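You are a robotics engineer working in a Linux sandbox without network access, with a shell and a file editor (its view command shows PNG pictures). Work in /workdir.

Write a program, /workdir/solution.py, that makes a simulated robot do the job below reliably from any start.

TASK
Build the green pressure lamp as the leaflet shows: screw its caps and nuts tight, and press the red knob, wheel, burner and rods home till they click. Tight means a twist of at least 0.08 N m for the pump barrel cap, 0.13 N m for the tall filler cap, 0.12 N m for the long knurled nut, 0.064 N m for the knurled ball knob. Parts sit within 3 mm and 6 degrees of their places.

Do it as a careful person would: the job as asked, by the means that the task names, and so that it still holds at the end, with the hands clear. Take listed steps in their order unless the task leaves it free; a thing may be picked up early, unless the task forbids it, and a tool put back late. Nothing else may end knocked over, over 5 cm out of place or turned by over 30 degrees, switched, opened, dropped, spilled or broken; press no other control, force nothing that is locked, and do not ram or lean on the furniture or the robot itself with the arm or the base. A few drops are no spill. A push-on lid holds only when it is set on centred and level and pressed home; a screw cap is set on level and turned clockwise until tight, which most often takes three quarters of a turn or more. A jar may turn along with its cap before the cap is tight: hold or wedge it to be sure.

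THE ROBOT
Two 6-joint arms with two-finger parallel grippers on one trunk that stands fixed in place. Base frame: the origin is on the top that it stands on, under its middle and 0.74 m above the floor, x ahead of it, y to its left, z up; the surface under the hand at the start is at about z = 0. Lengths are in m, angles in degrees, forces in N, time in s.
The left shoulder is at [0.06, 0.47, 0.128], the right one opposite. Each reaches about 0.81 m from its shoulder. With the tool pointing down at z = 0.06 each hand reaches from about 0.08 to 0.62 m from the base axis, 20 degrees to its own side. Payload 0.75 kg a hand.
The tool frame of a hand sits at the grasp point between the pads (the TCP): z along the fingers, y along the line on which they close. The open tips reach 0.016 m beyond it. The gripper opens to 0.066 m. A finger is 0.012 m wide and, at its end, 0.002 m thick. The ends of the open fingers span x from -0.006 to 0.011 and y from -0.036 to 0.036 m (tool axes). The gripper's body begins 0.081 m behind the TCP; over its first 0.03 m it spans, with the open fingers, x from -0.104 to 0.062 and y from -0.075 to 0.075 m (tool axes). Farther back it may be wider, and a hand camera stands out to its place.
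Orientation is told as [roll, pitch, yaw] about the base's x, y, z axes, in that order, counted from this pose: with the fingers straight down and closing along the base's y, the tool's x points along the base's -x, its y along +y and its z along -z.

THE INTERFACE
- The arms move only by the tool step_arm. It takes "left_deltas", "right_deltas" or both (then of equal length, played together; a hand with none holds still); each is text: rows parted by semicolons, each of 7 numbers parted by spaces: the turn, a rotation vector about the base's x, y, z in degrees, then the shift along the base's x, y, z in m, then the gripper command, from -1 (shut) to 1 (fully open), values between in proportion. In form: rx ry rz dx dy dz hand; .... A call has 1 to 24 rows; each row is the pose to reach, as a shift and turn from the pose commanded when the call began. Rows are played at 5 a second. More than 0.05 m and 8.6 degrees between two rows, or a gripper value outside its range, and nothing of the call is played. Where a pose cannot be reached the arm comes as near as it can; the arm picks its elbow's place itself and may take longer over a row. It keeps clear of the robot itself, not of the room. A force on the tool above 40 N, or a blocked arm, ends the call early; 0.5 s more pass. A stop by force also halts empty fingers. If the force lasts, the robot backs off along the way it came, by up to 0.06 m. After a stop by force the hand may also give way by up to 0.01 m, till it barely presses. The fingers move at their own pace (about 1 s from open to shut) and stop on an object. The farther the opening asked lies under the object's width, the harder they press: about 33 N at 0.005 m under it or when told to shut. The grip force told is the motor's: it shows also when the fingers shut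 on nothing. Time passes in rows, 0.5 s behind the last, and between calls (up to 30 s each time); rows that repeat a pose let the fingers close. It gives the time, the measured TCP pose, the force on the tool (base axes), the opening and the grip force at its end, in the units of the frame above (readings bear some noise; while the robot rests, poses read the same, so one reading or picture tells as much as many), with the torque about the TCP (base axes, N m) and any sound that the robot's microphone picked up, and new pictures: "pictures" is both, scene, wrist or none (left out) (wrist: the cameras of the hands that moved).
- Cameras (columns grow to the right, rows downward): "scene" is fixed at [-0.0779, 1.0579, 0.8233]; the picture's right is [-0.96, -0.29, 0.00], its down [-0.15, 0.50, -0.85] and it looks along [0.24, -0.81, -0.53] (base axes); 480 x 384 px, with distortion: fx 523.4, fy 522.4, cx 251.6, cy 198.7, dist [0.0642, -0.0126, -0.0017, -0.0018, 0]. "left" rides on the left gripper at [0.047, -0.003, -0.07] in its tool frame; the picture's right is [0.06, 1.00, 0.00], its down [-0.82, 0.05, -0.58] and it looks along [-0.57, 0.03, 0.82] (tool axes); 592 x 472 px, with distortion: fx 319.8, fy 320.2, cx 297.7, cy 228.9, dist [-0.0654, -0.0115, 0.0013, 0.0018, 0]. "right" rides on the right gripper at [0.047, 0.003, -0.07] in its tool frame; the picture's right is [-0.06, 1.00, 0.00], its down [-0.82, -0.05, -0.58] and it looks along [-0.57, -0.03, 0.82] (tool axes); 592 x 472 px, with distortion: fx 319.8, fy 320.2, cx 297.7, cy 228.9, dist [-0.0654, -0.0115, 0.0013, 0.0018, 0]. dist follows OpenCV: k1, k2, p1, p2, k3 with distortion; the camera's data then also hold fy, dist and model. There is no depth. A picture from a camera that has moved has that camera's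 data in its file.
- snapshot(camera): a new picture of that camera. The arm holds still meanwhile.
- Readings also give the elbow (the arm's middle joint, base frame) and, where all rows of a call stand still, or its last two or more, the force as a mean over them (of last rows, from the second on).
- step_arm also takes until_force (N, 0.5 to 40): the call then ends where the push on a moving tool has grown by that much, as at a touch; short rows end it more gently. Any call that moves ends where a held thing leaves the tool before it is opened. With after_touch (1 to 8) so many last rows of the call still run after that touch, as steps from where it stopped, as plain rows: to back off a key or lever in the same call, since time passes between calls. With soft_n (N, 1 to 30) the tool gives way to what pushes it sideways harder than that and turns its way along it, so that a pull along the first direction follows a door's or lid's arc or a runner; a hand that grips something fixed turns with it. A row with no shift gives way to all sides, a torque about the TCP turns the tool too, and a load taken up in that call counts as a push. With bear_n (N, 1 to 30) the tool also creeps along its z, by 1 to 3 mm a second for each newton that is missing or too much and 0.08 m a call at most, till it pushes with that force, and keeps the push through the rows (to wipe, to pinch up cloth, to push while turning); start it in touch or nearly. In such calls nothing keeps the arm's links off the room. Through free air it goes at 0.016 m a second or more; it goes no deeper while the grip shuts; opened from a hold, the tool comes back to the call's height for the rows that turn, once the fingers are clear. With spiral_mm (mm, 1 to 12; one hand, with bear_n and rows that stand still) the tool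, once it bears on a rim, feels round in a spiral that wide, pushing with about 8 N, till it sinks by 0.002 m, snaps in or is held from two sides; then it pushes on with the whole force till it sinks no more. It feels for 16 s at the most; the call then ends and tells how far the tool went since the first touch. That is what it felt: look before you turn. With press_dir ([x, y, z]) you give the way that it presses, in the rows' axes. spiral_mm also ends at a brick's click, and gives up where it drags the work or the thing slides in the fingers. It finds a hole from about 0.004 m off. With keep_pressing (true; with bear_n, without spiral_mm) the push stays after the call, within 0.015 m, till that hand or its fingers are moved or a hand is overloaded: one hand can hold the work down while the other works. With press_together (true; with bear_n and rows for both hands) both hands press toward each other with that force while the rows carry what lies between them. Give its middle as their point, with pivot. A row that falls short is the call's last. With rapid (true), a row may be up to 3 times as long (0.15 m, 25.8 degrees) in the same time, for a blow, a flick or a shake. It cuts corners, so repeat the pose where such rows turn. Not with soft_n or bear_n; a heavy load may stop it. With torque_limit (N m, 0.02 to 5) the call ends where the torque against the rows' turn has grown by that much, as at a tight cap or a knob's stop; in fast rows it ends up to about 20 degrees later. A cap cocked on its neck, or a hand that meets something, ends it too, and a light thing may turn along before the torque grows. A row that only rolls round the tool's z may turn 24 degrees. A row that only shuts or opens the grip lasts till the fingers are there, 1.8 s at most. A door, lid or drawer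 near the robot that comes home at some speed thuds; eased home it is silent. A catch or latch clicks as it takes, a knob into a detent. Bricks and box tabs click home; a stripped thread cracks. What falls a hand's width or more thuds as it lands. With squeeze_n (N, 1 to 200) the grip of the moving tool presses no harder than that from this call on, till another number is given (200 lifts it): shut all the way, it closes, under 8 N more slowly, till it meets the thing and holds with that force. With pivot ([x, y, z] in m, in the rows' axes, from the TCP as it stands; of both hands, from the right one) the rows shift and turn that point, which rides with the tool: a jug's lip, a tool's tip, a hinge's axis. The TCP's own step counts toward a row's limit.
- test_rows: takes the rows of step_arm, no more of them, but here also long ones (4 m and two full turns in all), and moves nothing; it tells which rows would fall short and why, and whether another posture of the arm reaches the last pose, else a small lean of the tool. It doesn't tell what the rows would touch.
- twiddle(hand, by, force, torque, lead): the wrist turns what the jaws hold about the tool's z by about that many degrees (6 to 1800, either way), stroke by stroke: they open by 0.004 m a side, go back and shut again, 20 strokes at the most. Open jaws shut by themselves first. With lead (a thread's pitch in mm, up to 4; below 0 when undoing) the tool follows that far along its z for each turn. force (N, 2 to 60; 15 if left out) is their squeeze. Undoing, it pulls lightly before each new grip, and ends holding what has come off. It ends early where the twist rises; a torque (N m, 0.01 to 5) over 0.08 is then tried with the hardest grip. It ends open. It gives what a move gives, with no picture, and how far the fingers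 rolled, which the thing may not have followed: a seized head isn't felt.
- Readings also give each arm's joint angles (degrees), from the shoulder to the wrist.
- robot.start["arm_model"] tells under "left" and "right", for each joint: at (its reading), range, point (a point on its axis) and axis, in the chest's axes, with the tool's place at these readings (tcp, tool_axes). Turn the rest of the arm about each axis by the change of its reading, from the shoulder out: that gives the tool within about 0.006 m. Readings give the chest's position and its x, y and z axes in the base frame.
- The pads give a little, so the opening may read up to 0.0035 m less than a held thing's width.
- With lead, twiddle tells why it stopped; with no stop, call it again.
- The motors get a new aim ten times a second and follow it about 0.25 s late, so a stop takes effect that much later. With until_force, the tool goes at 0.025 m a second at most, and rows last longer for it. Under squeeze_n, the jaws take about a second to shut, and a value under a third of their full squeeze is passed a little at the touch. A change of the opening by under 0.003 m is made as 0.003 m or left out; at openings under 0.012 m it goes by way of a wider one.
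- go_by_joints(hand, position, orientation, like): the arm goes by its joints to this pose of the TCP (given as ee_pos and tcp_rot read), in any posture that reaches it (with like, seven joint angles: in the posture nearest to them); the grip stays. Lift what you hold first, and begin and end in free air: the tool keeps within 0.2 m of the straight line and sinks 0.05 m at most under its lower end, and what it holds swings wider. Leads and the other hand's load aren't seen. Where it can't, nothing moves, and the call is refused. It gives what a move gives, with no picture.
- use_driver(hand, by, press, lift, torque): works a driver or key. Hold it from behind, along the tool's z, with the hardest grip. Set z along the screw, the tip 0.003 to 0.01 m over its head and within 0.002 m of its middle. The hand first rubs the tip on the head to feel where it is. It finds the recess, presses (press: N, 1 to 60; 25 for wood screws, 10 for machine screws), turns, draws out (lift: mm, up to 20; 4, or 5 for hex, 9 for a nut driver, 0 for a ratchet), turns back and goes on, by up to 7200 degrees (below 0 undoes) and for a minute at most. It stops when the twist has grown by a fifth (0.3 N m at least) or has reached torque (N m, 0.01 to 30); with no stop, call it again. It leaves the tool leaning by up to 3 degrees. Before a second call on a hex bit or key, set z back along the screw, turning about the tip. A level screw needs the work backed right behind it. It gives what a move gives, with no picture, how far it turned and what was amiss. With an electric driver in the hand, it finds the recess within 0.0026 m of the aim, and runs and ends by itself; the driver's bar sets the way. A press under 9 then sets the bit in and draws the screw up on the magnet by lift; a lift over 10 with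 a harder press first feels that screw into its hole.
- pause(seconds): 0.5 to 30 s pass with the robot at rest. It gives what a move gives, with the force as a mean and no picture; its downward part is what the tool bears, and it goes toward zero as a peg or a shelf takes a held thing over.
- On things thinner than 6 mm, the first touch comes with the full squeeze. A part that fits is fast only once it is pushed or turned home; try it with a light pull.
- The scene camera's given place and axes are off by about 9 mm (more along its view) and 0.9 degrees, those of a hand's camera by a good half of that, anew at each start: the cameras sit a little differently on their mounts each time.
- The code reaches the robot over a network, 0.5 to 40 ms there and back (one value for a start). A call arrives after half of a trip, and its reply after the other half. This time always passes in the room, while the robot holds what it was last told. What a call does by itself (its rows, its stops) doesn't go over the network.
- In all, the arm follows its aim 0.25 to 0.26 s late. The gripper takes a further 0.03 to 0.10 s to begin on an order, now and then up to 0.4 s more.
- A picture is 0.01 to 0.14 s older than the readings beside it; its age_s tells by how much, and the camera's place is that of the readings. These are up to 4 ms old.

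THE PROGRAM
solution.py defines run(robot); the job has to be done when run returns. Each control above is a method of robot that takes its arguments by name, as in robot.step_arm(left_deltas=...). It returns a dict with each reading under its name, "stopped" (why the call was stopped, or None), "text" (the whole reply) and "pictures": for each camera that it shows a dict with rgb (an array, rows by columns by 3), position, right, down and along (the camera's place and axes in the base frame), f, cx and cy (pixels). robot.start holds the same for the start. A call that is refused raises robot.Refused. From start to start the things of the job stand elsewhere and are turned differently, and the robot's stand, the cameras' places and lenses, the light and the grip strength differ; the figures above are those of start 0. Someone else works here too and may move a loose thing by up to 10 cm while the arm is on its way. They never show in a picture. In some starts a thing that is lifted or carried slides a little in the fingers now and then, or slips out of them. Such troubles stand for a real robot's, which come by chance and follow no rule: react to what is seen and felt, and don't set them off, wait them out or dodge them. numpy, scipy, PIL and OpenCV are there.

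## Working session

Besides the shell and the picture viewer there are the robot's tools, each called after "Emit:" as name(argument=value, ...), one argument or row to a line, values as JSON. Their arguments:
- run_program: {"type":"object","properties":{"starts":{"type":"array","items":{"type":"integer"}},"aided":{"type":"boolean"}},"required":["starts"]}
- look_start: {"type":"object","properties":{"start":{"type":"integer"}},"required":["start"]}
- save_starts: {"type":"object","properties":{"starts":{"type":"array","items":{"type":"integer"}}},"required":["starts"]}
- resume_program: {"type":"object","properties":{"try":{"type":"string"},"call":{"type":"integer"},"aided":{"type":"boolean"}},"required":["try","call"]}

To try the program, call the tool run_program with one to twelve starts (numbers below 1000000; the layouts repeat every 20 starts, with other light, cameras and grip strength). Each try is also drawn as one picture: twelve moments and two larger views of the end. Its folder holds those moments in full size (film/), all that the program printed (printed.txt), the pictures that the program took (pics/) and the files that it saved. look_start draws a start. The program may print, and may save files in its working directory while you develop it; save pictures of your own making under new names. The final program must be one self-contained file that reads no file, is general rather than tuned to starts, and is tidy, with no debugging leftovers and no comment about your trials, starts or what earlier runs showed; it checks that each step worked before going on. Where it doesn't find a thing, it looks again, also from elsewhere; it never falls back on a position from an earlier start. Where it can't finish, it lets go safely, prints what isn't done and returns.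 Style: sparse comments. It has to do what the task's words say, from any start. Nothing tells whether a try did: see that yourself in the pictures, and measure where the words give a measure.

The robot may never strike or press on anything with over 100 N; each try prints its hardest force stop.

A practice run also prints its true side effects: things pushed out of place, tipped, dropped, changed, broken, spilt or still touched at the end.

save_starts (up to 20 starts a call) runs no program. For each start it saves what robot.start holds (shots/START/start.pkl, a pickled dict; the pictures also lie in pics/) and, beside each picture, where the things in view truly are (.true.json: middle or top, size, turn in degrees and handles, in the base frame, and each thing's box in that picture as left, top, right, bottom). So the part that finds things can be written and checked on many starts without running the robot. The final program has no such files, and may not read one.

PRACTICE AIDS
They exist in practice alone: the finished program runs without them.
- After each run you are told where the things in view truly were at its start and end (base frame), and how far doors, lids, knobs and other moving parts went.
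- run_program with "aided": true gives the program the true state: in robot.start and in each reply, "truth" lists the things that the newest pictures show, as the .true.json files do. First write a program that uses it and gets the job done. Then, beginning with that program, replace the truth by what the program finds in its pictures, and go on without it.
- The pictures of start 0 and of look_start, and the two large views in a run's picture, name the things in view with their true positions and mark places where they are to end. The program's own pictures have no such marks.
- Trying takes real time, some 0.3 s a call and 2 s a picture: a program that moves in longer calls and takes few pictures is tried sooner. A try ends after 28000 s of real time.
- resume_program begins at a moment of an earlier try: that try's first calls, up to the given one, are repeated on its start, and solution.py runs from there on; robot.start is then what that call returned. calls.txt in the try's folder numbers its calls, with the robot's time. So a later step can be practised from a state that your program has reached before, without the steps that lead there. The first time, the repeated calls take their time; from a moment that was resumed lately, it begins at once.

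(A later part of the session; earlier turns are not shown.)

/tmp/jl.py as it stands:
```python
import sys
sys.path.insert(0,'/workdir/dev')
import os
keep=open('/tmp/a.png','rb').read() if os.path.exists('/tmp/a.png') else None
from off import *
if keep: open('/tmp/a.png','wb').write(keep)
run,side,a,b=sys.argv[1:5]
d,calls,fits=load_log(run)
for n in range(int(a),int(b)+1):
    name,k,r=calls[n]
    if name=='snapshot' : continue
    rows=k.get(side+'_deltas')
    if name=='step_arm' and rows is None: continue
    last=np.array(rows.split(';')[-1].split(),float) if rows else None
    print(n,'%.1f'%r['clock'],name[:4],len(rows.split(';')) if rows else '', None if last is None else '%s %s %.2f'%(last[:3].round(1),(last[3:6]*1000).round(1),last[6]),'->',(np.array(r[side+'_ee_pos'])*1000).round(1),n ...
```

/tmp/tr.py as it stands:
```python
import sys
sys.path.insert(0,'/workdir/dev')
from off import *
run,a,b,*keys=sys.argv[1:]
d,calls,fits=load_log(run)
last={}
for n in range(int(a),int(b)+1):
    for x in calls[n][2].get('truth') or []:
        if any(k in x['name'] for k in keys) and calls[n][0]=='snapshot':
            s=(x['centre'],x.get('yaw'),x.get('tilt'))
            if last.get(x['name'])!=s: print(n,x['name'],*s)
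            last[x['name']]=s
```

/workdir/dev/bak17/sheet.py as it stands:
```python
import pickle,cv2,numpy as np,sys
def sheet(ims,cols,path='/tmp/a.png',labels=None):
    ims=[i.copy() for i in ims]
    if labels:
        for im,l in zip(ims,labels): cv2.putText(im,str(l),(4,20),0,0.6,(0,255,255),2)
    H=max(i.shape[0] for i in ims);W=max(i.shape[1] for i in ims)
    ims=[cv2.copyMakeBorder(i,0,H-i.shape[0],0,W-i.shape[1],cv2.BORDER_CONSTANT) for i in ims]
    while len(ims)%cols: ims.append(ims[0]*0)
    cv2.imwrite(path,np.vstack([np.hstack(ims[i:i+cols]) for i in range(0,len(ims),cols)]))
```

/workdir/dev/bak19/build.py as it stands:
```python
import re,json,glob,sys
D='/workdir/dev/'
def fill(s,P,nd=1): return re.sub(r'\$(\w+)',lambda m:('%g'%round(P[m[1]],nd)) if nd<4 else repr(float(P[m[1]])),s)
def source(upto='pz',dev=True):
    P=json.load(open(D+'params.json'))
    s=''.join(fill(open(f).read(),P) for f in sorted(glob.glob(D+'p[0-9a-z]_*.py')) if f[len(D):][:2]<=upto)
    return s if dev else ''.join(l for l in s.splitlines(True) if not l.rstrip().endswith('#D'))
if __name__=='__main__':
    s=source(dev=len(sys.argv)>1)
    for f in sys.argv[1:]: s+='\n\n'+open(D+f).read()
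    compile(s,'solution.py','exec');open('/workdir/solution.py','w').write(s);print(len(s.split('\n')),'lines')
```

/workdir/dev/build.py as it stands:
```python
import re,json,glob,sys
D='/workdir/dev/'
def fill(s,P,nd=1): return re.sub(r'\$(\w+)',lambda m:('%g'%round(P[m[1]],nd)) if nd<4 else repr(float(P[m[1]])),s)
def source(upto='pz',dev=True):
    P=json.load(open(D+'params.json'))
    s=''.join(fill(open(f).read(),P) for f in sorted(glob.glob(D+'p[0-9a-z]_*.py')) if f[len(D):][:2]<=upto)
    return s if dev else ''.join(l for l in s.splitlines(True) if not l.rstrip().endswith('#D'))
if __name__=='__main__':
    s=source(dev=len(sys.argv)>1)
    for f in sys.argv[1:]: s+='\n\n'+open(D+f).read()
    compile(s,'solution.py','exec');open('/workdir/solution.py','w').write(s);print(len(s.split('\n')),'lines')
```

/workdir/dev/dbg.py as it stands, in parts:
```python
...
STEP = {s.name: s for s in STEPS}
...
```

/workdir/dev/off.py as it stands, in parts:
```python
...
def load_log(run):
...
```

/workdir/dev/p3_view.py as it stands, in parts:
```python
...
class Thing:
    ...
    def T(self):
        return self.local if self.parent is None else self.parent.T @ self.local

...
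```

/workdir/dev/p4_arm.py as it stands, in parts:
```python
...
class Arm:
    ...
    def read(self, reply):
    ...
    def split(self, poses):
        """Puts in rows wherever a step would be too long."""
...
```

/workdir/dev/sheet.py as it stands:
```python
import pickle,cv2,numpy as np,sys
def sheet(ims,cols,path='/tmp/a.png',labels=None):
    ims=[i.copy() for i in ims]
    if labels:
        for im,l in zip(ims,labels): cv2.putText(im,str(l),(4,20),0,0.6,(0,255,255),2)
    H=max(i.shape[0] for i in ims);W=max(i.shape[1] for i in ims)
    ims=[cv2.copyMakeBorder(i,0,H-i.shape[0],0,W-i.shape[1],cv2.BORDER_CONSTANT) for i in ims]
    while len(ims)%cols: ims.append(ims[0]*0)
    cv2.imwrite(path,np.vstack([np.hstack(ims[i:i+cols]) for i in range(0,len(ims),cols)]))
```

```bash
cd /workdir; for s in "rod 1" "rod 2"; do R=019 /tmp/seg 116 "$s" | grep -v "creep\|  fit\|press" | cut -c1-190; done | head -120
```

```text
1282/1247   plan rod 1 left to tank (42.0 42.0 114.0|0.0 0.0 0.0) cost 1.9 = 0.7 + 1.2 lean 30 turn 270>300 [-54.  20.  72.  -8.  62.  21.] total 3.9
1282/1247   watch 53 best 2.13 own 0.30 far 0.16 slope 26
1299/1272    at grasp (1.8 0.6 1.6|-0.2 0.2 -0.1)
1300/1273    gripped opening 6.2 [1.2 1.  3.6]
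1303/1275    observe rod 1 True (3.2 382.9 56.0|-0.5 0.1 0.2) local (36.2 -0.1 71.9|-110.9 -110.9 28.9)
1307/1280    observe rod 1 True (44.8 33.0 153.7|0.2 -0.1 18.5) local (36.6 0.0 71.5|-110.9 -110.9 29.1)
1312/1283    observe rod 1 True (43.3 34.0 143.8|0.1 0.2 18.1) local (36.7 0.1 71.4|-110.9 -110.9 29.1)
1317/1285    observe rod 1 True (44.3 34.1 136.4|0.2 0.2 17.9) local (36.4 0.2 71.6|-111.1 -111.1 29.0)
1321/1288    gate 0 (43.9 33.7 135.1|0.1 0.4 17.9) off [0.17 0.17 0.02]
1326/1292    down (44.4 31.3 126.4|-0.5 0.4 17.5) short 0.2 [ 3.8 -6.7 10.3]
1328/1292    observe rod 1 True (44.1 33.1 126.5|0.8 0.4 17.6) local (38.0 0.4 70.8|-110.4 -110.3 30.3)
1333/1296    observe rod 1 True (44.3 33.6 126.6|0.0 -0.3 17.6) local (41.4 43.7 114.4|0.0 -0.4 29.5)
1336/1298   inspect rod 1 [0.55 0.5 ] [122. 109.] [0.29 0.16] best 0.55 lead 0.13 (44.6 32.3 126.2|-0.8 -0.3 17.6)
1340/1306   inspect rod 1 [0.65 0.55] [242. 216.] [0.4  0.21] best 0.65 lead 0.19 (44.3 33.3 126.4|-0.2 -0.2 17.6)
1340/1306   plan rod 1 right to tank (42.0 -42.0 114.0|0.0 0.0 0.0) cost 2.8 = 1.6 + 1.2 lean -40 turn 270>300 [ 40.  11.  89.  38.  69. 104.] total 2.8
1340/1306   watch 55 best 2.33 own 0.13 far 0.26 slope 26
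1358/1329    at grasp (-1.3 0.2 1.4|-0.4 0.4 -0.0)
1359/1330    gripped opening 6.8 [7.4 7.1 2.4]
1362/1332    observe rod 1 True (43.4 34.3 171.5|-0.2 0.4 17.7) local (-44.0 -1.2 64.0|104.5 103.6 39.4)
1366/1334    observe rod 1 True (29.4 -51.5 154.9|-0.0 0.1 18.0) local (-43.6 -1.2 63.6|104.6 103.7 39.3)
1371/1337    observe rod 1 True (29.8 -49.5 141.1|-0.4 0.5 17.8) local (-43.7 -1.4 63.4|104.6 103.6 39.6)
1376/1340    observe rod 1 True (29.1 -48.9 139.0|0.2 -0.6 17.7) local (-43.8 -1.4 63.5|104.5 103.6 39.6)
1380/1343    gate 0 (27.8 -49.1 136.8|0.2 -0.6 17.3) off [-0.8  -0.2   1.78]
1388/1349    down (27.8 -48.6 126.5|1.5 -2.4 16.3) short 0.3 [4.5 4.5 8.1]
1390/1349    observe rod 1 True (28.8 -48.3 126.2|1.7 -3.1 16.0) local (-44.0 -0.4 64.1|104.2 103.6 38.6)
1399/1355    observe rod 1 False (34.9 -77.5 126.2|-3.9 -6.2 9.5) local (55.1 -59.6 114.0|-2.8 -7.1 29.3)
1403/1364   inspect rod 1 [0.38 0.47] [132. 113.] [0.12 0.13] best 0.47 lead 0.02 (25.4 -66.8 219.1|172.2 13.9 10.8)
1406/1368   inspect rod 1 [0.32 0.31] [243. 213.] [ 0.05 -0.02] best 0.32 lead 0.07 (34.4 -67.8 127.7|4.9 -4.0 9.9)
1406/1368 TROUBLE the rod 1 is not where it was 
1417/1384   find rod 1 0.13 (30.2 -55.7 127.1|0.3 -5.9 -19.9) rod 1 0.01 (28.9 -55.8 135.6|-0.3 -5.1 -19.9) rod 1 -0.02 (28.5 -54.7 141.4|1.8 -5.2 -19.9)
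1420/1389   inspect rod 1 [0.55 0.42] [131. 107.] [0.3  0.08] best 0.55 lead 0.22 (28.3 -59.5 125.8|-3.7 -4.8 -20.1)
1423/1392   inspect rod 1 [0.6  0.53] [226. 189.] [0.35 0.18] best 0.60 lead 0.18 (30.1 -55.6 126.5|-0.1 -5.8 -19.9)
1423/1392   hold left cost 10.8 lean -70 turn 75 angle 0 [-45.88  43.69  51.49 -66.59  78.15 -83.24]
1423/1392   hold right cost 1.9 lean 10 turn 135 angle 0 [ 54.02  17.96  70.24   1.56  85.01 -58.5 ]
1423/1392   watch 58 best 2.57 own 0.20 far 0.20 slope 14
1441/1411    at grasp (0.5 0.6 3.0|-0.3 -0.8 -0.1)
1442/1412    gripped opening 5.7 [0.3 1.2 0.1]
1453/1420    >> step_arm None heard: snap
1458/1424    spin tank 0 0.49 at0 0.43
1458/1424    observe rod 1 True (29.8 -55.6 125.3|-0.0 0.0 -18.8) local (42.2 -41.4 113.1|0.0 -0.1 0.3)
1458/1424 RESULT rod 1 True 177s (42.2 -41.4 113.1|0.0 -0.1 0.3) ['snap']
1458/1424 CHECKPOINT rod 1
1458/1424   plan rod 2 left to tank (-42.0 -42.0 114.0|0.0 0.0 0.0) cost 2.8 = 0.7 + 2.1 lean 30 turn 225>330 [-73.  23.  66.  15.  65. -25.] total 2.8
1458/1424   watch 56 best 1.96 own 0.39 far 0.16 slope 26
1476/1449    at grasp (1.0 -0.1 2.4|0.2 0.2 0.1)
1477/1450    gripped opening 6.2 [ 0.  -0.8  2.6]
1480/1452    observe rod 2 True (-27.9 340.6 58.6|-0.5 0.7 0.1) local (36.6 -0.0 71.2|-151.5 -63.4 39.5)
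1484/1458    observe rod 2 True (-50.0 -27.0 152.2|1.2 0.2 85.6) local (37.1 -0.3 71.2|-151.0 -63.2 39.9)
1489/1461    observe rod 2 True (-46.3 -33.4 141.3|0.1 -0.3 85.7) local (37.0 -0.3 71.1|-151.1 -63.3 39.7)
1494/1463    observe rod 2 True (-47.4 -33.4 141.3|0.1 0.5 85.2) local (37.2 -0.4 71.0|-151.0 -63.3 39.7)
1498/1466    gate 0 (-47.3 -33.2 137.1|0.1 0.4 85.0) off [-0.1   0.16  2.03]
1502/1471    down (-46.5 -35.3 135.2|-1.9 1.0 84.2) short 8.8 [ 1.2 -7.5 11.3]
1506/1472    observe rod 2 True (-46.9 -32.7 141.7|-0.6 0.3 84.8) local (38.6 0.4 69.9|-150.9 -62.8 41.7)
1510/1476    gate 0 (-47.2 -32.4 135.2|-0.5 -0.0 84.5) off [0.38 0.52 0.12]
1513/1478    down (-46.1 -33.2 135.1|-1.5 0.1 84.6) short 8.6 [ 2.7 -9.2 11.4]
1517/1480    observe rod 2 True (-46.3 -33.6 142.2|-1.4 0.5 84.3) local (39.0 -0.3 69.2|-150.2 -62.6 41.7)
1521/1483    gate 0 (-47.8 -33.0 135.4|-1.1 0.6 84.5) off [-0.   -0.33  0.4 ]
1524/1486    down (-47.4 -34.6 134.9|-2.5 0.7 84.2) short 8.5 [ 3.2 -9.7 12.6]
1528/1488    observe rod 2 True (-50.7 -32.1 136.9|-1.0 0.5 83.7) local (39.9 -0.3 68.5|-149.6 -62.4 42.7)
1532/1491    gate 0 (-48.0 -31.6 139.1|-0.6 1.2 83.1) off [0.28 0.22 4.08]
1536/1495    down (-46.5 -32.3 134.3|-1.7 1.5 82.4) short 7.9 [ 1.4 -7.4 13.6]
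1540/1497    observe rod 2 True (-46.3 -33.5 139.8|-1.3 1.5 83.0) local (40.5 0.1 67.1|-149.5 -62.0 44.1)
1544/1500    gate 0 (-47.9 -32.6 135.1|-1.4 0.4 82.7) off [ 0.07 -0.39  0.09]
1546/1501    down (-48.7 -32.4 135.1|-1.5 0.3 82.7) short 8.6 [ 3.  -6.7  9.2]
1550/1503    observe rod 2 True (-47.8 -30.9 141.3|-1.3 -0.2 83.1) local (40.6 0.3 67.0|-149.6 -61.9 44.3)
1552/1504    gate 0 (-47.4 -32.5 135.3|-1.3 0.7 82.8) off [ 0.81 -0.61  0.31]
1555/1508    down (-45.6 -34.7 135.4|-2.6 1.0 82.5) short 8.9 [ 1.7 -6.8 12. ]
1559/1509    observe rod 2 True (-46.0 -33.3 139.6|-1.0 0.8 82.6) local (42.6 0.3 65.6|-148.5 -61.4 46.3)
1559/1509 TROUBLE the rod 2 does not go on 
1561/1511   plan rod 2 left to board (-29.0 340.0 12.0|0.0 0.0 0.0) cost 0.9 = 0.0 + 0.9 lean -170 turn 0>210 [ -55.    5.  119.   28.   83. -138.] total 3.8
1561/1511   watch 8 best 3.57 own 0.51 far 0.50 slope 26
1568/1527    observe rod 2 True (-28.8 339.7 43.7|0.3 0.2 -149.8) local (42.4 0.3 65.9|-148.7 -61.3 46.1)
1573/1529    observe rod 2 True (-29.5 339.6 33.7|-0.7 -0.2 -149.8) local (42.5 0.3 65.8|-148.7 -61.3 46.1)
1578/1532    observe rod 2 True (-30.0 340.7 29.1|0.2 0.2 -150.1) local (42.5 0.3 65.7|-148.6 -61.3 46.1)
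1580/1533    gate 0 (-29.3 340.0 28.4|0.3 0.1 -150.2) off [-0.26 -0.04  2.37]
1583/1536    down (-25.5 342.9 24.5|1.9 0.7 -151.1) short 12.5 [-1.2  0.7 25.5]
1587/1538    observe rod 2 True (-27.7 340.0 33.4|-0.7 -3.0 -150.5) local (45.5 0.7 61.7|-146.8 -60.0 50.4)
1589/1540    gate 0 (-28.8 340.0 28.1|0.1 -0.2 -150.5) off [ 0.25 -0.02  2.09]
1594/1544    down (-28.4 340.1 11.8|0.3 2.1 -150.5) short -0.2 [-0.2 -4.3 19.2]
1596/1544    observe rod 2 True (-28.4 340.0 11.9|-0.1 1.9 -150.3) local (45.8 0.9 61.4|-146.9 -59.7 51.0)
1601/1548    observe rod 2 True (-28.4 340.4 12.5|0.8 1.6 -150.6) local (-28.4 340.4 12.5|0.8 1.6 -150.6)
1602/1549   plan rod 2 left to tank (-42.0 -42.0 114.0|0.0 0.0 0.0) cost 3.6 = 0.9 + 2.7 lean 30 turn 75>330 [-73.  23.  66.  14.  65. -25.] total 3.6
1602/1549   watch 56 best 1.98 own 0.37 far 0.16 slope 26
1619/1574    at grasp (1.7 -0.7 2.9|0.3 -0.0 0.2)
1620/1574    gripped opening 6.0 [0.2 0.  2.4]
1623/1576    observe rod 2 True (-29.2 339.7 58.6|0.4 -0.3 -150.5) local (37.5 0.9 70.5|93.5 -122.5 -24.1)
1627/1583    observe rod 2 True (-51.7 -25.3 151.1|-0.5 0.9 -124.5) local (38.0 0.8 70.1|93.6 -122.4 -24.4)
1632/1585    observe rod 2 True (-48.3 -32.1 145.1|0.1 0.4 -124.4) local (38.1 0.8 70.0|93.6 -122.4 -24.3)
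1637/1588    observe rod 2 True (-48.6 -30.9 138.1|-0.1 0.3 -124.6) local (38.1 0.8 69.9|93.6 -122.5 -24.3)
1641/1591    gate 0 (-49.5 -31.2 136.2|-0.6 -0.0 -124.4) off [-1.04  0.48  1.16]
1645/1595    down (-47.4 -31.0 135.4|-1.2 -2.3 -124.8) short 8.9 [ 1.9 -9.4 10.2]
1649/1597    observe rod 2 True (-47.8 -31.6 139.5|-1.9 -2.9 -124.9) local (37.4 -0.2 70.2|94.0 -123.1 -24.8)
1653/1600    gate 0 (-48.9 -31.9 136.3|0.1 -0.2 -125.2) off [-0.55 -0.28  1.24]
1658/1606    down (-47.6 -33.3 134.6|0.7 0.5 -124.7) short 8.1 [-2.   7.4 10.7]
1662/1607    observe rod 2 True (-48.9 -34.6 141.1|0.3 1.1 -124.9) local (38.0 -0.1 69.0|93.7 -122.6 -25.2)
1666/1610    gate 0 (-47.6 -31.6 136.5|0.1 2.3 -124.6) off [0.86 0.08 1.52]
1669/1613    down (-46.5 -34.9 135.4|-0.3 1.1 -124.9) short 8.9 [ 1.2 -7.3 17.8]
1673/1615    observe rod 2 True (-48.5 -30.0 136.9|-0.5 3.7 -124.9) local (40.4 0.0 67.4|92.5 -121.1 -26.6)
1677/1618    gate 0 (-47.3 -31.1 138.1|0.2 3.9 -124.4) off [1.23 0.44 3.1 ]
1688/1626    down (-47.8 -31.4 126.0|-0.4 -1.1 -124.1) short -0.5 [ 2.2 -8.6  9.8]
1690/1626    observe rod 2 True (-49.7 -28.9 126.3|-0.7 1.4 -124.0) local (43.0 0.2 65.6|91.2 -119.6 -27.8)
1693/1629    >> step_arm None heard: snap
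1698/1633    observe rod 2 True (-50.9 -27.0 125.3|0.1 0.4 -123.6) local (-42.1 -41.2 112.8|0.2 0.3 -103.8)
1698/1633 RESULT rod 2 True 209s (-42.1 -41.2 112.8|0.2 0.3 -103.8) ['snap']
1698/1633 CHECKPOINT rod 2
```

```bash
cd /workdir; python /tmp/tr.py 019_start116 1280 1700 "burner plate" | cut -c1-100 | head -40; python /tmp/jl.py 019_start116 right 1386 1400 | cut -c1-200; R=019 /tmp/seg 116 "rod 1" | awk -F/ '$1>=1388 && $1<=1400' | cut -c1-200
```

```text
1281 burner plate [0.305, -0.03, 0.128] -100.0 0
1398 burner plate [0.313, -0.032, 0.128] -109.0 0
1558 burner plate [0.314, -0.032, 0.128] -109.0 0
1689 burner plate [0.314, -0.033, 0.128] -109.0 0
1697 burner plate [0.313, -0.032, 0.128] -110.0 0
1386 1347.3 step 1 [-0.1 -0.1  0.1] [-0.2 -0.6 -2.7] -1.00 -> [338.2 -89.1 198.3] [ 40.1   8.8  93.3  39.3  62.9 102.3] [5.  4.9 5.6] op 6.8 
1387 1348.0 step 1 [-0.4 -0.2 -0.1] [ 0.4 -1.3 -2.9] -1.00 -> [337.8 -89.7 198.1] [ 40.    8.5  93.8  39.4  62.5 102. ] [4.5 4.7 7.2] op 6.8 
1388 1348.7 step 1 [-0.1  0.  -0.2] [-0.  -0.3 -2.2] -1.00 -> [336.8 -90.1 197.9] [ 40.    8.3  94.3  39.6  62.2 101.6] [4.5 4.5 8.1] op 6.8 
1391 1349.7 step 1 [-2.2  0.1  0.7] [ -0.6  -4.7 -15.2] -1.00 -> [337.3 -93.  195.3] [ 40.    8.2  94.4  38.6  62.3 101.6] [ 2.   3.  11.3] op 6.5 
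1392 1350.4 step 1 [-2.2 -0.7  0.6] [ 1.3 -6.2 -8.3] -1.00 -> [337.9 -96.5 193.8] [ 40.1   8.   94.6  37.1  62.3 101.8] [ 5.3  6.6 17.7] op 6.0 
1393 1351.1 step 1 [-2.3 -1.1  0.7] [ 1.3 -6.8 -6.8] -1.00 -> [ 338.4 -100.2  192.6] [ 40.2   7.6  94.8  35.4  62.3 101.9] [ 4.7  8.3 20.5] op 5.2 
1394 1351.8 step 1 [-2.3 -1.3  0.8] [ 1.1 -6.9 -6. ] -1.00 -> [ 339.3 -105.9  192.2] [ 40.4   7.   95.   33.1  62.4 102. ] [ 8.2  9.3 25.4] op 4.7 
1395 1352.5 step 1 [ 5.8 -1.5 -1.1] [-2.6 11.  38.2] -1.00 -> [ 339.4 -106.2  192.3] [ 40.3   6.9  95.1  33.1  62.3 102.1] [ 1.1  3.2 -1.7] op 4.7 
1396 1353.7 step 1 [0. 0. 0.] [0. 0. 0.] -0.50 -> [ 339.2 -106.3  192.5] [ 40.3   6.9  95.1  33.1  62.4 102. ] [ 0.4  1.7 -1.6] op 16.6 
1397 1355.3 step 5 [ 0.4 -0.8 -0.3] [  4.1 -28.4  44.7] -0.50 -> [ 343.  -132.9  230.4] [ 36.8   3.2  92.5  32.5  69.4 102.7] [ 0.1  0.8 -3.6] op 16.6 
1400 1361.1 step 24 [  4.5 -71.3 130.5] [ 9.7 -4.7 11.3] 1.00 -> [ 350.5 -140.   255.2] [ 40.1   8.5  76.7  19.2  85.1 -35.8] [-5.7 -5.1 -4.5] op 66.0 
1388/1349    down (27.8 -48.6 126.5|1.5 -2.4 16.3) short 0.3 [4.5 4.5 8.1]
1390/1349   fit l1389 21 0.60 [1018] cam 0.0 
1390/1349   fit r1390 21 0.54 [984] cam 0.2 
1390/1349   fit l1389 ['finger', 'finger'] 0.57 [58] cam 0.0 
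1390/1349   fit l1389r1390 ['rod 1'] 0.75 [43, 91] cam 0.0 rod 1 1.1
1390/1349    observe rod 1 True (28.8 -48.3 126.2|1.7 -3.1 16.0) local (-44.0 -0.4 64.1|104.2 103.6 38.6)
1391/1350      press 6 [ 0.45 -2.92 -2.85] [ 2.   3.  11.3] [ 0.07  0.12  0.61 -1.19  0.02 -0.07] []
1392/1350      press 9 [ 1.03 -6.47 -4.7 ] [ 5.3  6.6 17.7] [-0.05  0.66  0.81 -1.92  0.29 -0.22] []
1393/1351      press 12 [  1.48 -10.28  -6.25] [ 4.7  8.3 20.5] [-0.09  1.03  0.99 -2.89  0.45 -0.14] []
1394/1352      press 15 [  2.36 -16.08  -7.12] [ 8.2  9.3 25.4] [-0.09  1.59  1.16 -3.24  0.54 -0.14] []
1399/1355   fit l1398 21 0.36 [1011] cam 0.1 tank 0.9 plate 0.9 baffle 0.9 generator 0.6 plunger 1.0 knob 1.0 pump cap 1.0 filler cap 1.0 collar 0.9 strainer 1.0 burner 0.9 nut 0.6
1399/1355   fit l1398 13 0.52 [581] cam 0.8 tank 8.1 plate 8.2 baffle 8.0 generator 8.9 plunger 0.8 wheel 11.2 knob 0.7 pump cap 0.7 filler cap 15.5 collar 8.2 strainer 15.6 burner 8.2 nut 9.0
1399/1355   fit l1398 21 0.53 [1008] cam 0.5 wheel 0.5 filler cap 0.6 strainer 0.6
1399/1355   fit r1399 21 0.56 [1088] cam 0.5 filler cap 0.6 strainer 0.6
1399/1355   fit l1398r1399 ['rod 1'] 0.26 [83, 125] cam 0.0 rod 1 2.0
1399/1355   fit l1398r1399 ['rod 1'] 0.25 [80, 121] cam 0.0 rod 1 3.1
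1399/1355   fit l1398r1399 ['rod 1'] 0.33 [81, 128] cam 0.0 rod 1 5.4
1399/1355    observe rod 1 False (34.9 -77.5 126.2|-3.9 -6.2 9.5) local (55.1 -59.6 114.0|-2.8 -7.1 29.3)
```

```bash
cd /workdir/dev; cat > /tmp/py.py <<'E'
import sys
sys.path.insert(0,'/workdir/dev')
from off import *
run,a,b=sys.argv[1:4]
d,calls,fits=load_log(run)
last=None
for n in sorted(fits):
    if int(a)<=n<=int(b):
        f=fits[n] if isinstance(fits[n],dict) else fits[n][-1]
        th=f['things']
        y=lambda T: np.degrees(np.arctan2(T[1,0],T[0,0]))
        tr=[x['yaw']+90 for x in calls[n][2].get('truth') or [] if x['name']=='burner plate']
        s='tank %.1f %.1f yaw %.0f plate %.0f baffle %.0f burner %.0f'%(*th['tank'][:2,3]*1e3,y(th['tank']),y(th['plate']),y(th['baffle']) if 'baffle' in th else 0,y(th['burner']) if 'burner' in th else 0)
        key=s.split('yaw')[1]
        if key!=last: print(n,s,tr)
        last=key
E
OMP_NUM_THREADS=1 PYTHONPATH=$PYTHONPATH:. python /tmp/py.py 019_start116 1280 2320 | head -70
```

```text
1281 tank -5.5 -0.7 yaw -12 plate -10 baffle -11 burner -13 [-10.0]
1288 tank -5.5 -0.6 yaw -12 plate -11 baffle -12 burner -13 [-10.0]
1347 tank -5.6 -0.7 yaw -12 plate -10 baffle -12 burner -13 [-10.0]
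1398 tank 3.0 -2.7 yaw -20 plate -14 baffle -20 burner -22 [-19.0]
1457 tank 3.1 -2.6 yaw -19 plate -13 baffle -19 burner -22 [-19.0]
1505 tank 2.9 -2.8 yaw -20 plate -14 baffle -20 burner -23 [-19.0]
1527 tank 2.8 -2.8 yaw -20 plate -15 baffle -20 burner -23 [-19.0]
1539 tank 2.9 -3.0 yaw -20 plate -15 baffle -19 burner -23 [-19.0]
1549 tank 2.9 -3.0 yaw -19 plate -15 baffle -19 burner -23 [-19.0]
1600 tank 2.5 -2.6 yaw -20 plate -15 baffle -19 burner -23 [-19.0]
1622 tank 2.6 -2.8 yaw -19 plate -15 baffle -19 burner -23 [-19.0]
1648 tank 2.8 -2.8 yaw -19 plate -16 baffle -19 burner -23 [-19.0]
1697 tank 2.3 -2.4 yaw -20 plate -16 baffle -19 burner -23 [-20.0]
1741 tank 2.3 -2.7 yaw -20 plate -16 baffle -20 burner -24 [-20.0]
1787 tank 3.4 -2.3 yaw -19 plate -16 baffle -19 burner -23 [-18.0]
1794 tank 3.3 -2.3 yaw -19 plate -16 baffle -18 burner -23 [-18.0]
1818 tank 3.4 -2.2 yaw -19 plate -15 baffle -19 burner -23 [-18.0]
1821 tank 3.3 -2.2 yaw -19 plate -15 baffle -18 burner -23 [-18.0]
1840 tank 3.4 -2.1 yaw -19 plate -15 baffle -19 burner -23 [-18.0]
1879 tank 3.4 -1.8 yaw -18 plate -15 baffle -19 burner -23 [-18.0]
1890 tank 3.4 -1.6 yaw -19 plate -15 baffle -19 burner -23 [-18.0]
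1924 tank 3.5 -1.7 yaw -18 plate -15 baffle -19 burner -23 [-18.0]
1932 tank 3.5 -1.9 yaw -19 plate -15 baffle -19 burner -23 [-18.0]
1959 tank 3.6 -2.0 yaw -19 plate -15 baffle -19 burner -24 [-18.0]
1978 tank 3.5 -1.9 yaw -19 plate -15 baffle -19 burner -23 [-18.0]
2001 tank 3.3 -1.9 yaw -18 plate -15 baffle -19 burner -23 [-18.0]
2011 tank 3.3 -1.9 yaw -18 plate -15 baffle -19 burner -22 [-18.0]
2032 tank 3.1 -1.9 yaw -19 plate -15 baffle -19 burner -22 [-18.0]
2117 tank 3.1 -1.9 yaw -19 plate -15 baffle -19 burner -23 [-18.0]
2199 tank 3.0 -2.2 yaw -19 plate -15 baffle -20 burner -23 [-18.0]
2255 tank 3.2 -2.0 yaw -19 plate -15 baffle -19 burner -23 [-18.0]
2302 tank 3.2 -1.8 yaw -19 plate -15 baffle -19 burner -22 [-18.0]
```

```bash
cd /workdir; python - <<'E'
import re,glob,numpy as np
rows=[]
for f in sorted(glob.glob('runs/01[789]_start*/out.txt')):
    step=None;seq=[]
    L=open(f).read().split('\n')
    def flush(i):
        global seq
        if seq:
            rows.append((f.split('/')[1],step,seq))
        seq=[]
    for i,l in enumerate(L):
        m=re.search(r' STEP (.*)',l)
        if m: flush(i); step=m.group(1)
        m=re.search(r'press (\d+) \[(.*?)\] \[(.*?)\] \[.*?\] (\[.*\])',l)
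        if m:
            if int(m.group(1))==6: flush(i)
            seq.append((int(m.group(1)),np.array(m.group(2).split(),float),m.group(4)))
    flush(0)
import collections
by=collections.defaultdict(list)
for run,step,seq in rows:
    ok='snap' in seq[-1][2] and not seq[-1][2].endswith("'pop']")
    by[step.rstrip(' 1234'),ok].append((np.hypot(*seq[-1][1][:2]),seq[-1][1][2],seq[-1][0], np.hypot(*seq[-2][1][:2]) if len(seq)>1 else 0))
for k,v in sorted(by.items()):
    v=np.array(v)
    print(k,len(v),'lat',np.percentile(v[:,0],[50,75,90,97,100]).round(1),'prev',np.percentile(v[:,3],[50,75,90,97,100]).round(1),'z',np.percentile(v[:,1],[0,50,100]).round(1),'F',np.percentile(v[:,2],[0,50,90,100]))
E
```

```text
('ball', False) 4 lat [16.2 19.5 21.7 22.8 23.2] prev [11.9 12.6 13.2 13.5 13.6] z [-33.   -2.4  -1.4] F [18.  27.  29.1 30. ]
('burner', True) 33 lat [2.  2.9 3.2 3.5 3.8] prev [1.2 1.6 2.2 2.3 2.5] z [-2.8 -1.3 -0.2] F [12. 15. 15. 18.]
('knob', True) 35 lat [0.9 1.5 2.2 2.5 4.1] prev [0.4 0.8 1.6 1.7 3.3] z [-1.6 -1.1 -0.2] F [ 6. 12. 15. 15.]
('rod', False) 4 lat [12.6 14.2 15.4 16.  16.3] prev [ 9.6 10.  10.2 10.3 10.4] z [-9.1 -7.7 -2.6] F [15.  18.  20.1 21. ]
('rod', True) 127 lat [1.2 2.  2.5 4.4 6.6] prev [0.5 0.9 1.8 2.9 5.5] z [-5.9 -1.3 -0.2] F [ 6.  9. 12. 15.]
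('wheel', True) 36 lat [0.6 0.8 0.9 1.1 1.3] prev [0.4 0.8 1.  1.1 1.4] z [-1.6 -1.3 -0.5] F [15. 18. 21. 24.]
```

```bash
cd /workdir; grep -h "spin tank" runs/019_start*/out.txt | awk '{ if ($4!=0) print }' | wc -l; grep -h "spin tank" runs/019_start*/out.txt | wc -l; grep "spin tank" runs/019_start*/out.txt | awk '{ if ($5!=0 && $4=="tank" || ($3=="tank" && $4!=0)) print }' | sed 's/runs.019_start//; s/.out.txt//' | cut -c1-70 | column -c 200 | head -40
python - <<'E'
import re,glob,numpy as np,collections
by=collections.defaultdict(list)
for f in sorted(glob.glob('/workdir/runs/01[89]_start*/out.txt')):
    step=None;P=[];prev=None
    for l in open(f):
        m=re.search(r' STEP (.*)',l)
        if m: step=m.group(1);P=[]
        m=re.search(r'turn (True|False) (\S+) (\S+) \[(.*?)\]',l)
        if m: P.append((float(m.group(2)),np.array(m.group(4).split(),float)))
        m=re.search(r'stroke (True|False) borne (\S+) \((\S+) (\S+) (\S+)\|.*tank \((\S+) (\S+) (\S+)\|(\S+) (\S+) (\S+)\)',l)
        if m and P:
            x,y,z,tx,ty,tz,_,_,yaw=[float(v) for v in m.groups()[2:]]
            a=np.radians(yaw); c=np.array([tx+x*np.cos(a)-y*np.sin(a),ty+x*np.sin(a)+y*np.cos(a)])
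            Q=[p for an,p in P if an>0]
            if Q: by[step].append((max(np.hypot(*(p[:2]-c)) for p in Q),np.hypot(*(Q[-1][:2]-c)),f.split('/')[3],l.split()[0],float(m.group(2))))
            P=[]
for k,v in by.items():
    a=np.array([x[:2] for x in v]); print(k,len(v),'max',np.percentile(a[:,0],[50,75,90,97,99,100]).round(1),'end',np.percentile(a[:,1],[50,75,90,97,99,100]).round(1))
    print('   ',[(round(x[0],1),x[2][2:],x[3],x[4]) for x in sorted(v)[-5:]])
E
```

```text
5
184
pump cap 169 max [1.  1.4 1.9 2.4 3.4 5.3] end [0.9 1.2 1.6 2.  2.3 2.7]
    [(np.float64(2.7), '9_start110', '257/266', 0.18), (np.float64(2.7), '9_start108', '202/206', 0.0), (np.float64(3.1), '8_start84', '270/289', 0.2), (np.float64(3.8), '8_start89', '253/271', 0.24), (np.float64(5.3), '8_start99', '257/275', 0.24)]
filler cap 184 max [ 1.5  2.4  3.8  5.7  6.8 13.7] end [ 1.4  2.3  3.7  5.5  6.6 12.4]
    [(np.float64(6.0), '9_start112', '571/573', 0.0), (np.float64(6.2), '9_start120', '618/636', 0.0), (np.float64(6.6), '9_start109', '642/654', 0.04), (np.float64(7.7), '9_start120', '635/661', 0.22), (np.float64(13.7), '9_start109', '670/686', 0.14)]
nut 219 max [ 0.8  1.4  2.   2.8  4.  11.6] end [ 0.7  1.3  1.7  2.5  3.1 10.9]
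    [(np.float64(2.9), '9_start106', '1087/1102', 0.0), (np.float64(3.2), '9_start116', '1085/1047', 0.0), (np.float64(4.2), '8_start86', '1133/1138', 0.21), (np.float64(9.3), '9_start113', '1191/1164', 0.15), (np.float64(11.6), '9_start113', '1168/1142', 0.04)]
ball 1648 max [1.2 1.6 2.  2.4 2.9 5.4] end [1.2 1.6 2.  2.4 2.9 5.4]
    [(np.float64(3.6), '8_start102', '3324/3141', 0.01), (np.float64(3.7), '8_start97', '2522/2555', 0.04), (np.float64(3.8), '8_start98', '2250/2314', 0.0), (np.float64(5.2), '8_start98', '2880/2947', 0.05), (np.float64(5.4), '8_start97', '2388/2417', 0.06)]bash: column: command not found
```

```bash
cd /workdir; R=019 /tmp/seg 109 "filler cap" | grep -v "  fit" | awk -F/ '$1>=590 && $1<=672' | cut -c1-175
```

```text
591/588    gripped opening 29.6 [-3.8  6.3  0. ]
592/592      turn True 180.0 179.5 [  6.94  55.09 100.45] [-2.5  5.8 -0.1] twist 0.01 lag 0.61 op 29.5 [(26.0, 0.096)]
596/595    observe filler cap True (5.8 54.7 84.0|1.4 -1.3 -31.3) local (0.5 58.0 71.7|1.5 -1.4 -28.4)
596/595    stroke False borne 0.00 (0.5 58.0 71.7|1.5 -1.4 -28.4) tank (2.2 -3.2 12.3|-0.0 0.2 -2.9) [(26.0, 0.095)]
597/597      turn True 0.0 0.3 [  6.15  53.72 102.27] [-2.3  5.  -2. ] twist -0.05 lag -0.58 op 35.3 [(26.0, 0.095)]
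597/597      creep [-1.43  0.81 -5.8   1.65  0.55 -0.29] [-0.09  0.    1.08  0.   -0.87  0.  ] [-0. -0. -0. -0. -0. -0.] [-2.3  5.  -2. ]
598/598      creep [-0.43  0.81 -0.81  1.7   0.61 -0.71] [0.   0.   0.21 0.   0.   0.66] [-1. -0.  1. -0. -1. -0.] [ 1.4 -2.6  1.3]
599/599      creep [ 0.12  0.66 -0.1   1.63  0.46  0.08] [-0.06  0.    0.12  0.28  0.    0.  ] [-1. -0.  1. -0. -1.  1.] [ 3.5 -5.   1.3]
602/602    gripped opening 29.5 [-2.5  4.7  0.6]
603/605      turn True 180.0 179.5 [ 5.19 54.81 98.69] [-1.6  2.1  0.9] twist 0.02 lag 0.64 op 29.3 [(-153.0, 0.095)]
607/608    observe filler cap True (4.9 55.9 83.3|1.6 -0.7 -30.6) local (0.3 58.2 71.0|1.6 -0.9 -28.3)
607/608    stroke False borne 0.01 (0.3 58.2 71.0|1.6 -0.9 -28.3) tank (2.0 -2.2 12.3|-0.0 0.2 -2.3) [(-153.0, 0.094)]
608/610      turn True 0.0 0.5 [  4.62  53.78 100.46] [-1.7  2.5 -0.6] twist -0.06 lag -0.77 op 35.3 [(-151.0, 0.094)]
608/610      creep [-0.56  1.85 -4.65  1.95  0.67  1.46] [ 0.    0.    0.86  0.11 -0.48 -1.25] [-0. -0. -0. -0. -0. -0.] [-1.7  2.5 -0.6]
609/611      creep [-1.27  0.59 -0.96  1.78  0.88 -0.36] [-0.17  0.    0.26  0.19  0.    0.  ] [-0. -0.  1.  1. -1. -1.] [ 3.3 -5.4  2. ]
610/612      creep [ 0.41 -0.07  0.52  1.45  0.9  -0.34] [ 0.    0.    0.    0.09 -0.05  0.  ] [-1. -0.  1.  1. -1. -1.] [ 1.6 -4.   1.8]
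613/615    gripped opening 28.7 [-1.2  2.2  0.4]
614/618      turn True 180.0 179.8 [ 3.48 55.44 97.18] [ 1.5 -0.6 -0.2] twist -0.02 lag 0.42 op 28.7 [(28.0, 0.095)]
618/620    observe filler cap True (5.0 56.4 84.5|2.4 -0.8 -29.9) local (1.1 57.8 72.2|2.5 -0.9 -28.4)
618/620    stroke False borne 0.00 (1.1 57.8 72.2|2.3 -0.9 -28.4) tank (2.1 -1.4 12.3|-0.0 0.2 -1.5) [(27.0, 0.096)]
619/622      turn True 0.0 0.4 [ 4.4 54.7 98.4] [-1.1  1.2 -1. ] twist -0.06 lag -0.41 op 34.8 [(167.0, 0.094)]
619/622      creep [-0.11  1.21 -1.42  2.26  0.44  0.48] [0.   0.   0.   0.14 0.32 0.  ] [-0. -0. -0. -0. -0. -0.] [-1.1  1.2 -1. ]
620/623      creep [ 0.02  1.3  -1.54  2.28  0.47  0.29] [0.   0.   0.   0.18 0.33 0.  ] [-0. -0. -0.  1.  1. -0.] [ 1.9 -3.9  0.1]
621/624      creep [ 0.32 -0.99 -1.47  1.66  0.38  0.29] [ 0.    0.    0.    0.   -0.26  0.  ] [-0. -0. -0.  1.  1. -0.] [-0.8  2.6 -2. ]
624/626    gripped opening 29.5 [-5.   7.9 -0.6]
625/630      turn True 180.0 179.5 [ 2.47 56.17 99.83] [-3.   4.1  0.2] twist -0.01 lag 0.71 op 29.5 [(-13.0, 0.094)]
629/632    observe filler cap True (3.4 61.5 82.2|1.8 1.0 -29.5) local (-0.4 58.6 69.9|1.9 0.8 -28.4)
629/632    stroke False borne 0.00 (-0.4 58.6 69.9|1.9 0.8 -28.4) tank (2.4 3.0 12.3|-0.0 0.2 -1.1) [(-13.0, 0.093)]
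630/635      turn True 0.0 0.6 [  2.71  56.59 101.8 ] [-1.5  2.7  1. ] twist -0.09 lag -0.90 op 35.7 [(70.0, 0.093)]
630/635      creep [ 0.49  4.5  -7.12  1.77  1.48  1.11] [ 0.29  0.    1.33  0.   -0.56 -0.69] [-0. -0. -0. -0. -0. -0.] [-1.5  2.7  1. ]
631/636      creep [-0.18  1.77  0.    1.53  1.33 -0.69] [0.08 0.   0.   0.   0.46 0.69] [ 1. -0.  1. -0. -1. -1.] [ 1.8 -3.6  1.4]
632/637      creep [ 0.68 -0.57  0.    1.01  0.96 -0.04] [ 0.04  0.    0.    0.   -0.21  0.  ] [ 1. -0.  1. -0.  1.  1.] [ 0.8 -2.8  0. ]
635/639    gripped opening 28.9 [-1.9  3.5 -0.6]
636/645      turn True 64.0 63.4 [ 2.54 61.5  95.89] [-0.2  0.3  0.2] twist 0.02 lag 0.78 op 28.9 [(8.0, 0.094)]
637/649      turn True 128.0 127.6 [-1.91 57.13 96.  ] [-3.4  0.6 -0.3] twist 0.03 lag 0.60 op 28.9 [(-57.0, 0.094)]
638/652      turn True 180.0 179.7 [-4.25 57.12 95.49] [-4.3 -3.1  0.5] twist 0.05 lag 0.49 op 28.7 [(-110.0, 0.094)]
642/654    observe filler cap True (-3.1 63.7 81.7|1.8 0.9 -22.2) local (-0.4 58.6 69.4|1.9 0.6 -28.4)
642/654    stroke False borne 0.04 (-0.4 58.6 69.4|1.9 0.6 -28.4) tank (3.3 5.4 12.3|-0.0 0.2 6.1) [(-112.0, 0.092)]
643/657      turn True 0.0 0.5 [-3.55 57.27 96.24] [-2.6  6.7 -2.8] twist -0.08 lag -0.62 op 35.0 [(1.0, 0.093)]
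643/657      creep [ 1.55  6.11 -2.    1.31  0.06  8.31] [ 0.49  0.    0.4   0.    0.78 -6.75] [-0. -0. -0. -0. -0. -0.] [-2.6  6.7 -2.8]
644/658      creep [ 0.67  0.96 -2.01  0.37 -0.48  0.72] [ 0.12  0.    0.38  0.   -0.32 -0.53] [ 1. -0.  1. -0.  1. -1.] [ 1.  -2.1  0.3]
645/659      creep [ 0.04  0.59  0.    0.42 -0.36  0.05] [0.04 0.   0.1  0.   0.   0.  ] [ 1. -0.  1. -0. -1. -1.] [ 1.7 -6.4  2.8]
648/661    gripped opening 28.7 [ 1.9 -3.7  4.7]
649/666      turn True 64.0 63.5 [-0.66 61.68 93.98] [-1.   2.5 -1.3] twist 0.08 lag 0.69 op 28.5 [(-63.0, 0.093)]
651/668      turn True 65.1 64.9 [-0.47 61.5  93.58] [ 1.2 -2.9 14.6] twist 0.00 lag 0.31 op 28.5 [(-64.0, 0.092)]
652/669      turn True 66.6 66.0 [-0.4  61.21 93.57] [-2.1  5.6 10.4] twist -0.02 lag 0.70 op 28.5 [(-65.0, 0.092)]
653/669      turn True 68.1 67.5 [-0.4  60.82 93.46] [ 2.5 -2.5 16.6] twist -0.00 lag 0.71 op 28.5 [(-67.0, 0.092)]
654/670      turn True 69.6 69.1 [-0.4  60.55 93.47] [-0.1  0.6  9.6] twist 0.05 lag 0.61 op 28.5 [(-68.0, 0.092)]
655/672    >> step_arm stopped in row 9 (left hand): the torque grew by the amount asked; the commanded pose is now the measured one stopped in row 9 (left hand): the torque g
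655/672      turn False 97.3 97.3 [-0.98 56.23 93.43] [ 2.1 -2.4 -0.2] twist -0.02 lag -0.05 op 28.5 [(-97.0, 0.092)]
656/673      turn True 98.8 98.0 [-0.88 56.19 93.32] [ 3.6 -6.2  2.3] twist 0.03 lag 0.74 op 28.5 [(-97.0, 0.092)]
657/674      turn True 100.3 99.7 [-1.08 56.   93.32] [-1.1  1.   0. ] twist 0.01 lag 0.54 op 28.5 [(-99.0, 0.092)]
658/675      turn True 101.8 101.1 [-1.09 56.02 93.32] [ 3.8 -6.4  2.8] twist -0.00 lag 0.63 op 28.5 [(-101.0, 0.092)]
659/675      turn True 103.3 102.4 [-1.18 55.93 93.32] [-2.4  2.  -0.7] twist 0.01 lag 0.87 op 28.5 [(-102.0, 0.092)]
660/676      turn True 104.8 104.2 [-1.38 55.71 93.42] [-3.4  2.3 -1.9] twist 0.00 lag 0.56 op 28.5 [(-104.0, 0.092)]
661/680      turn True 168.8 168.6 [-9.55 53.08 95.24] [-8.6  6.6 -0.2] twist -0.05 lag 0.20 op 28.5 [(-168.0, 0.094)]
662/681      turn True 180.0 179.3 [-10.76  53.6   95.97] [-9.5  5.8  0.9] twist 0.07 lag 0.61 op 28.5 [(-179.0, 0.095)]
663/682      turn True 181.5 181.1 [-10.76  53.53  96.28] [-10.9   7.4  -4.4] twist 0.05 lag 0.31 op 28.5 [(180.0, 0.095)]
664/682      turn True 183.0 182.3 [-10.77  53.55  96.46] [-11.    9.2  -5.4] twist 0.05 lag 0.61 op 28.5 [(178.0, 0.095)]
665/683      turn True 184.5 183.9 [-10.84  53.34  96.46] [-7.6  3.1  2.4] twist 0.15 lag 0.56 op 28.5 [(177.0, 0.095)]
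666/684      turn True 186.0 185.5 [-11.03  52.95  96.75] [-8.9  2.7  1.5] twist 0.14 lag 0.44 op 28.5 [(175.0, 0.095)]
670/686    spin tank 8 0.19 at0 0.09
670/686    observe filler cap False (-10.9 65.5 81.2|1.7 1.0 -14.0) local (-0.4 58.6 68.8|1.9 0.6 -28.4)
670/686    stroke False borne 0.14 (-0.4 58.6 68.8|1.9 0.6 -28.4) tank (3.9 8.7 12.3|-0.0 0.2 14.4) [(175.0, 0.103)]
671/691      turn True 0.0 -1.1 [-11.47  51.69 111.68] [-2.8  6.9 -2.1] twist -0.04 lag 0.64 op 34.6 [(-114.0, 0.092)]
671/691      creep [  1.79  13.58 -18.02   1.26  -0.97   8.24] [ 0.61  0.    3.46  0.71 -0.87 -6.59] [-0. -0. -0. -0. -0. -0.] [-2.8  6.9 -2.1]
672/693      creep [-0.95  1.09 -3.81 -1.34 -0.98  0.72] [-0.04  0.    0.75  0.   -0.53 -0.66] [ 1. -0.  1.  1. -1. -1.] [ 3.6 -4.7  1.7]
```

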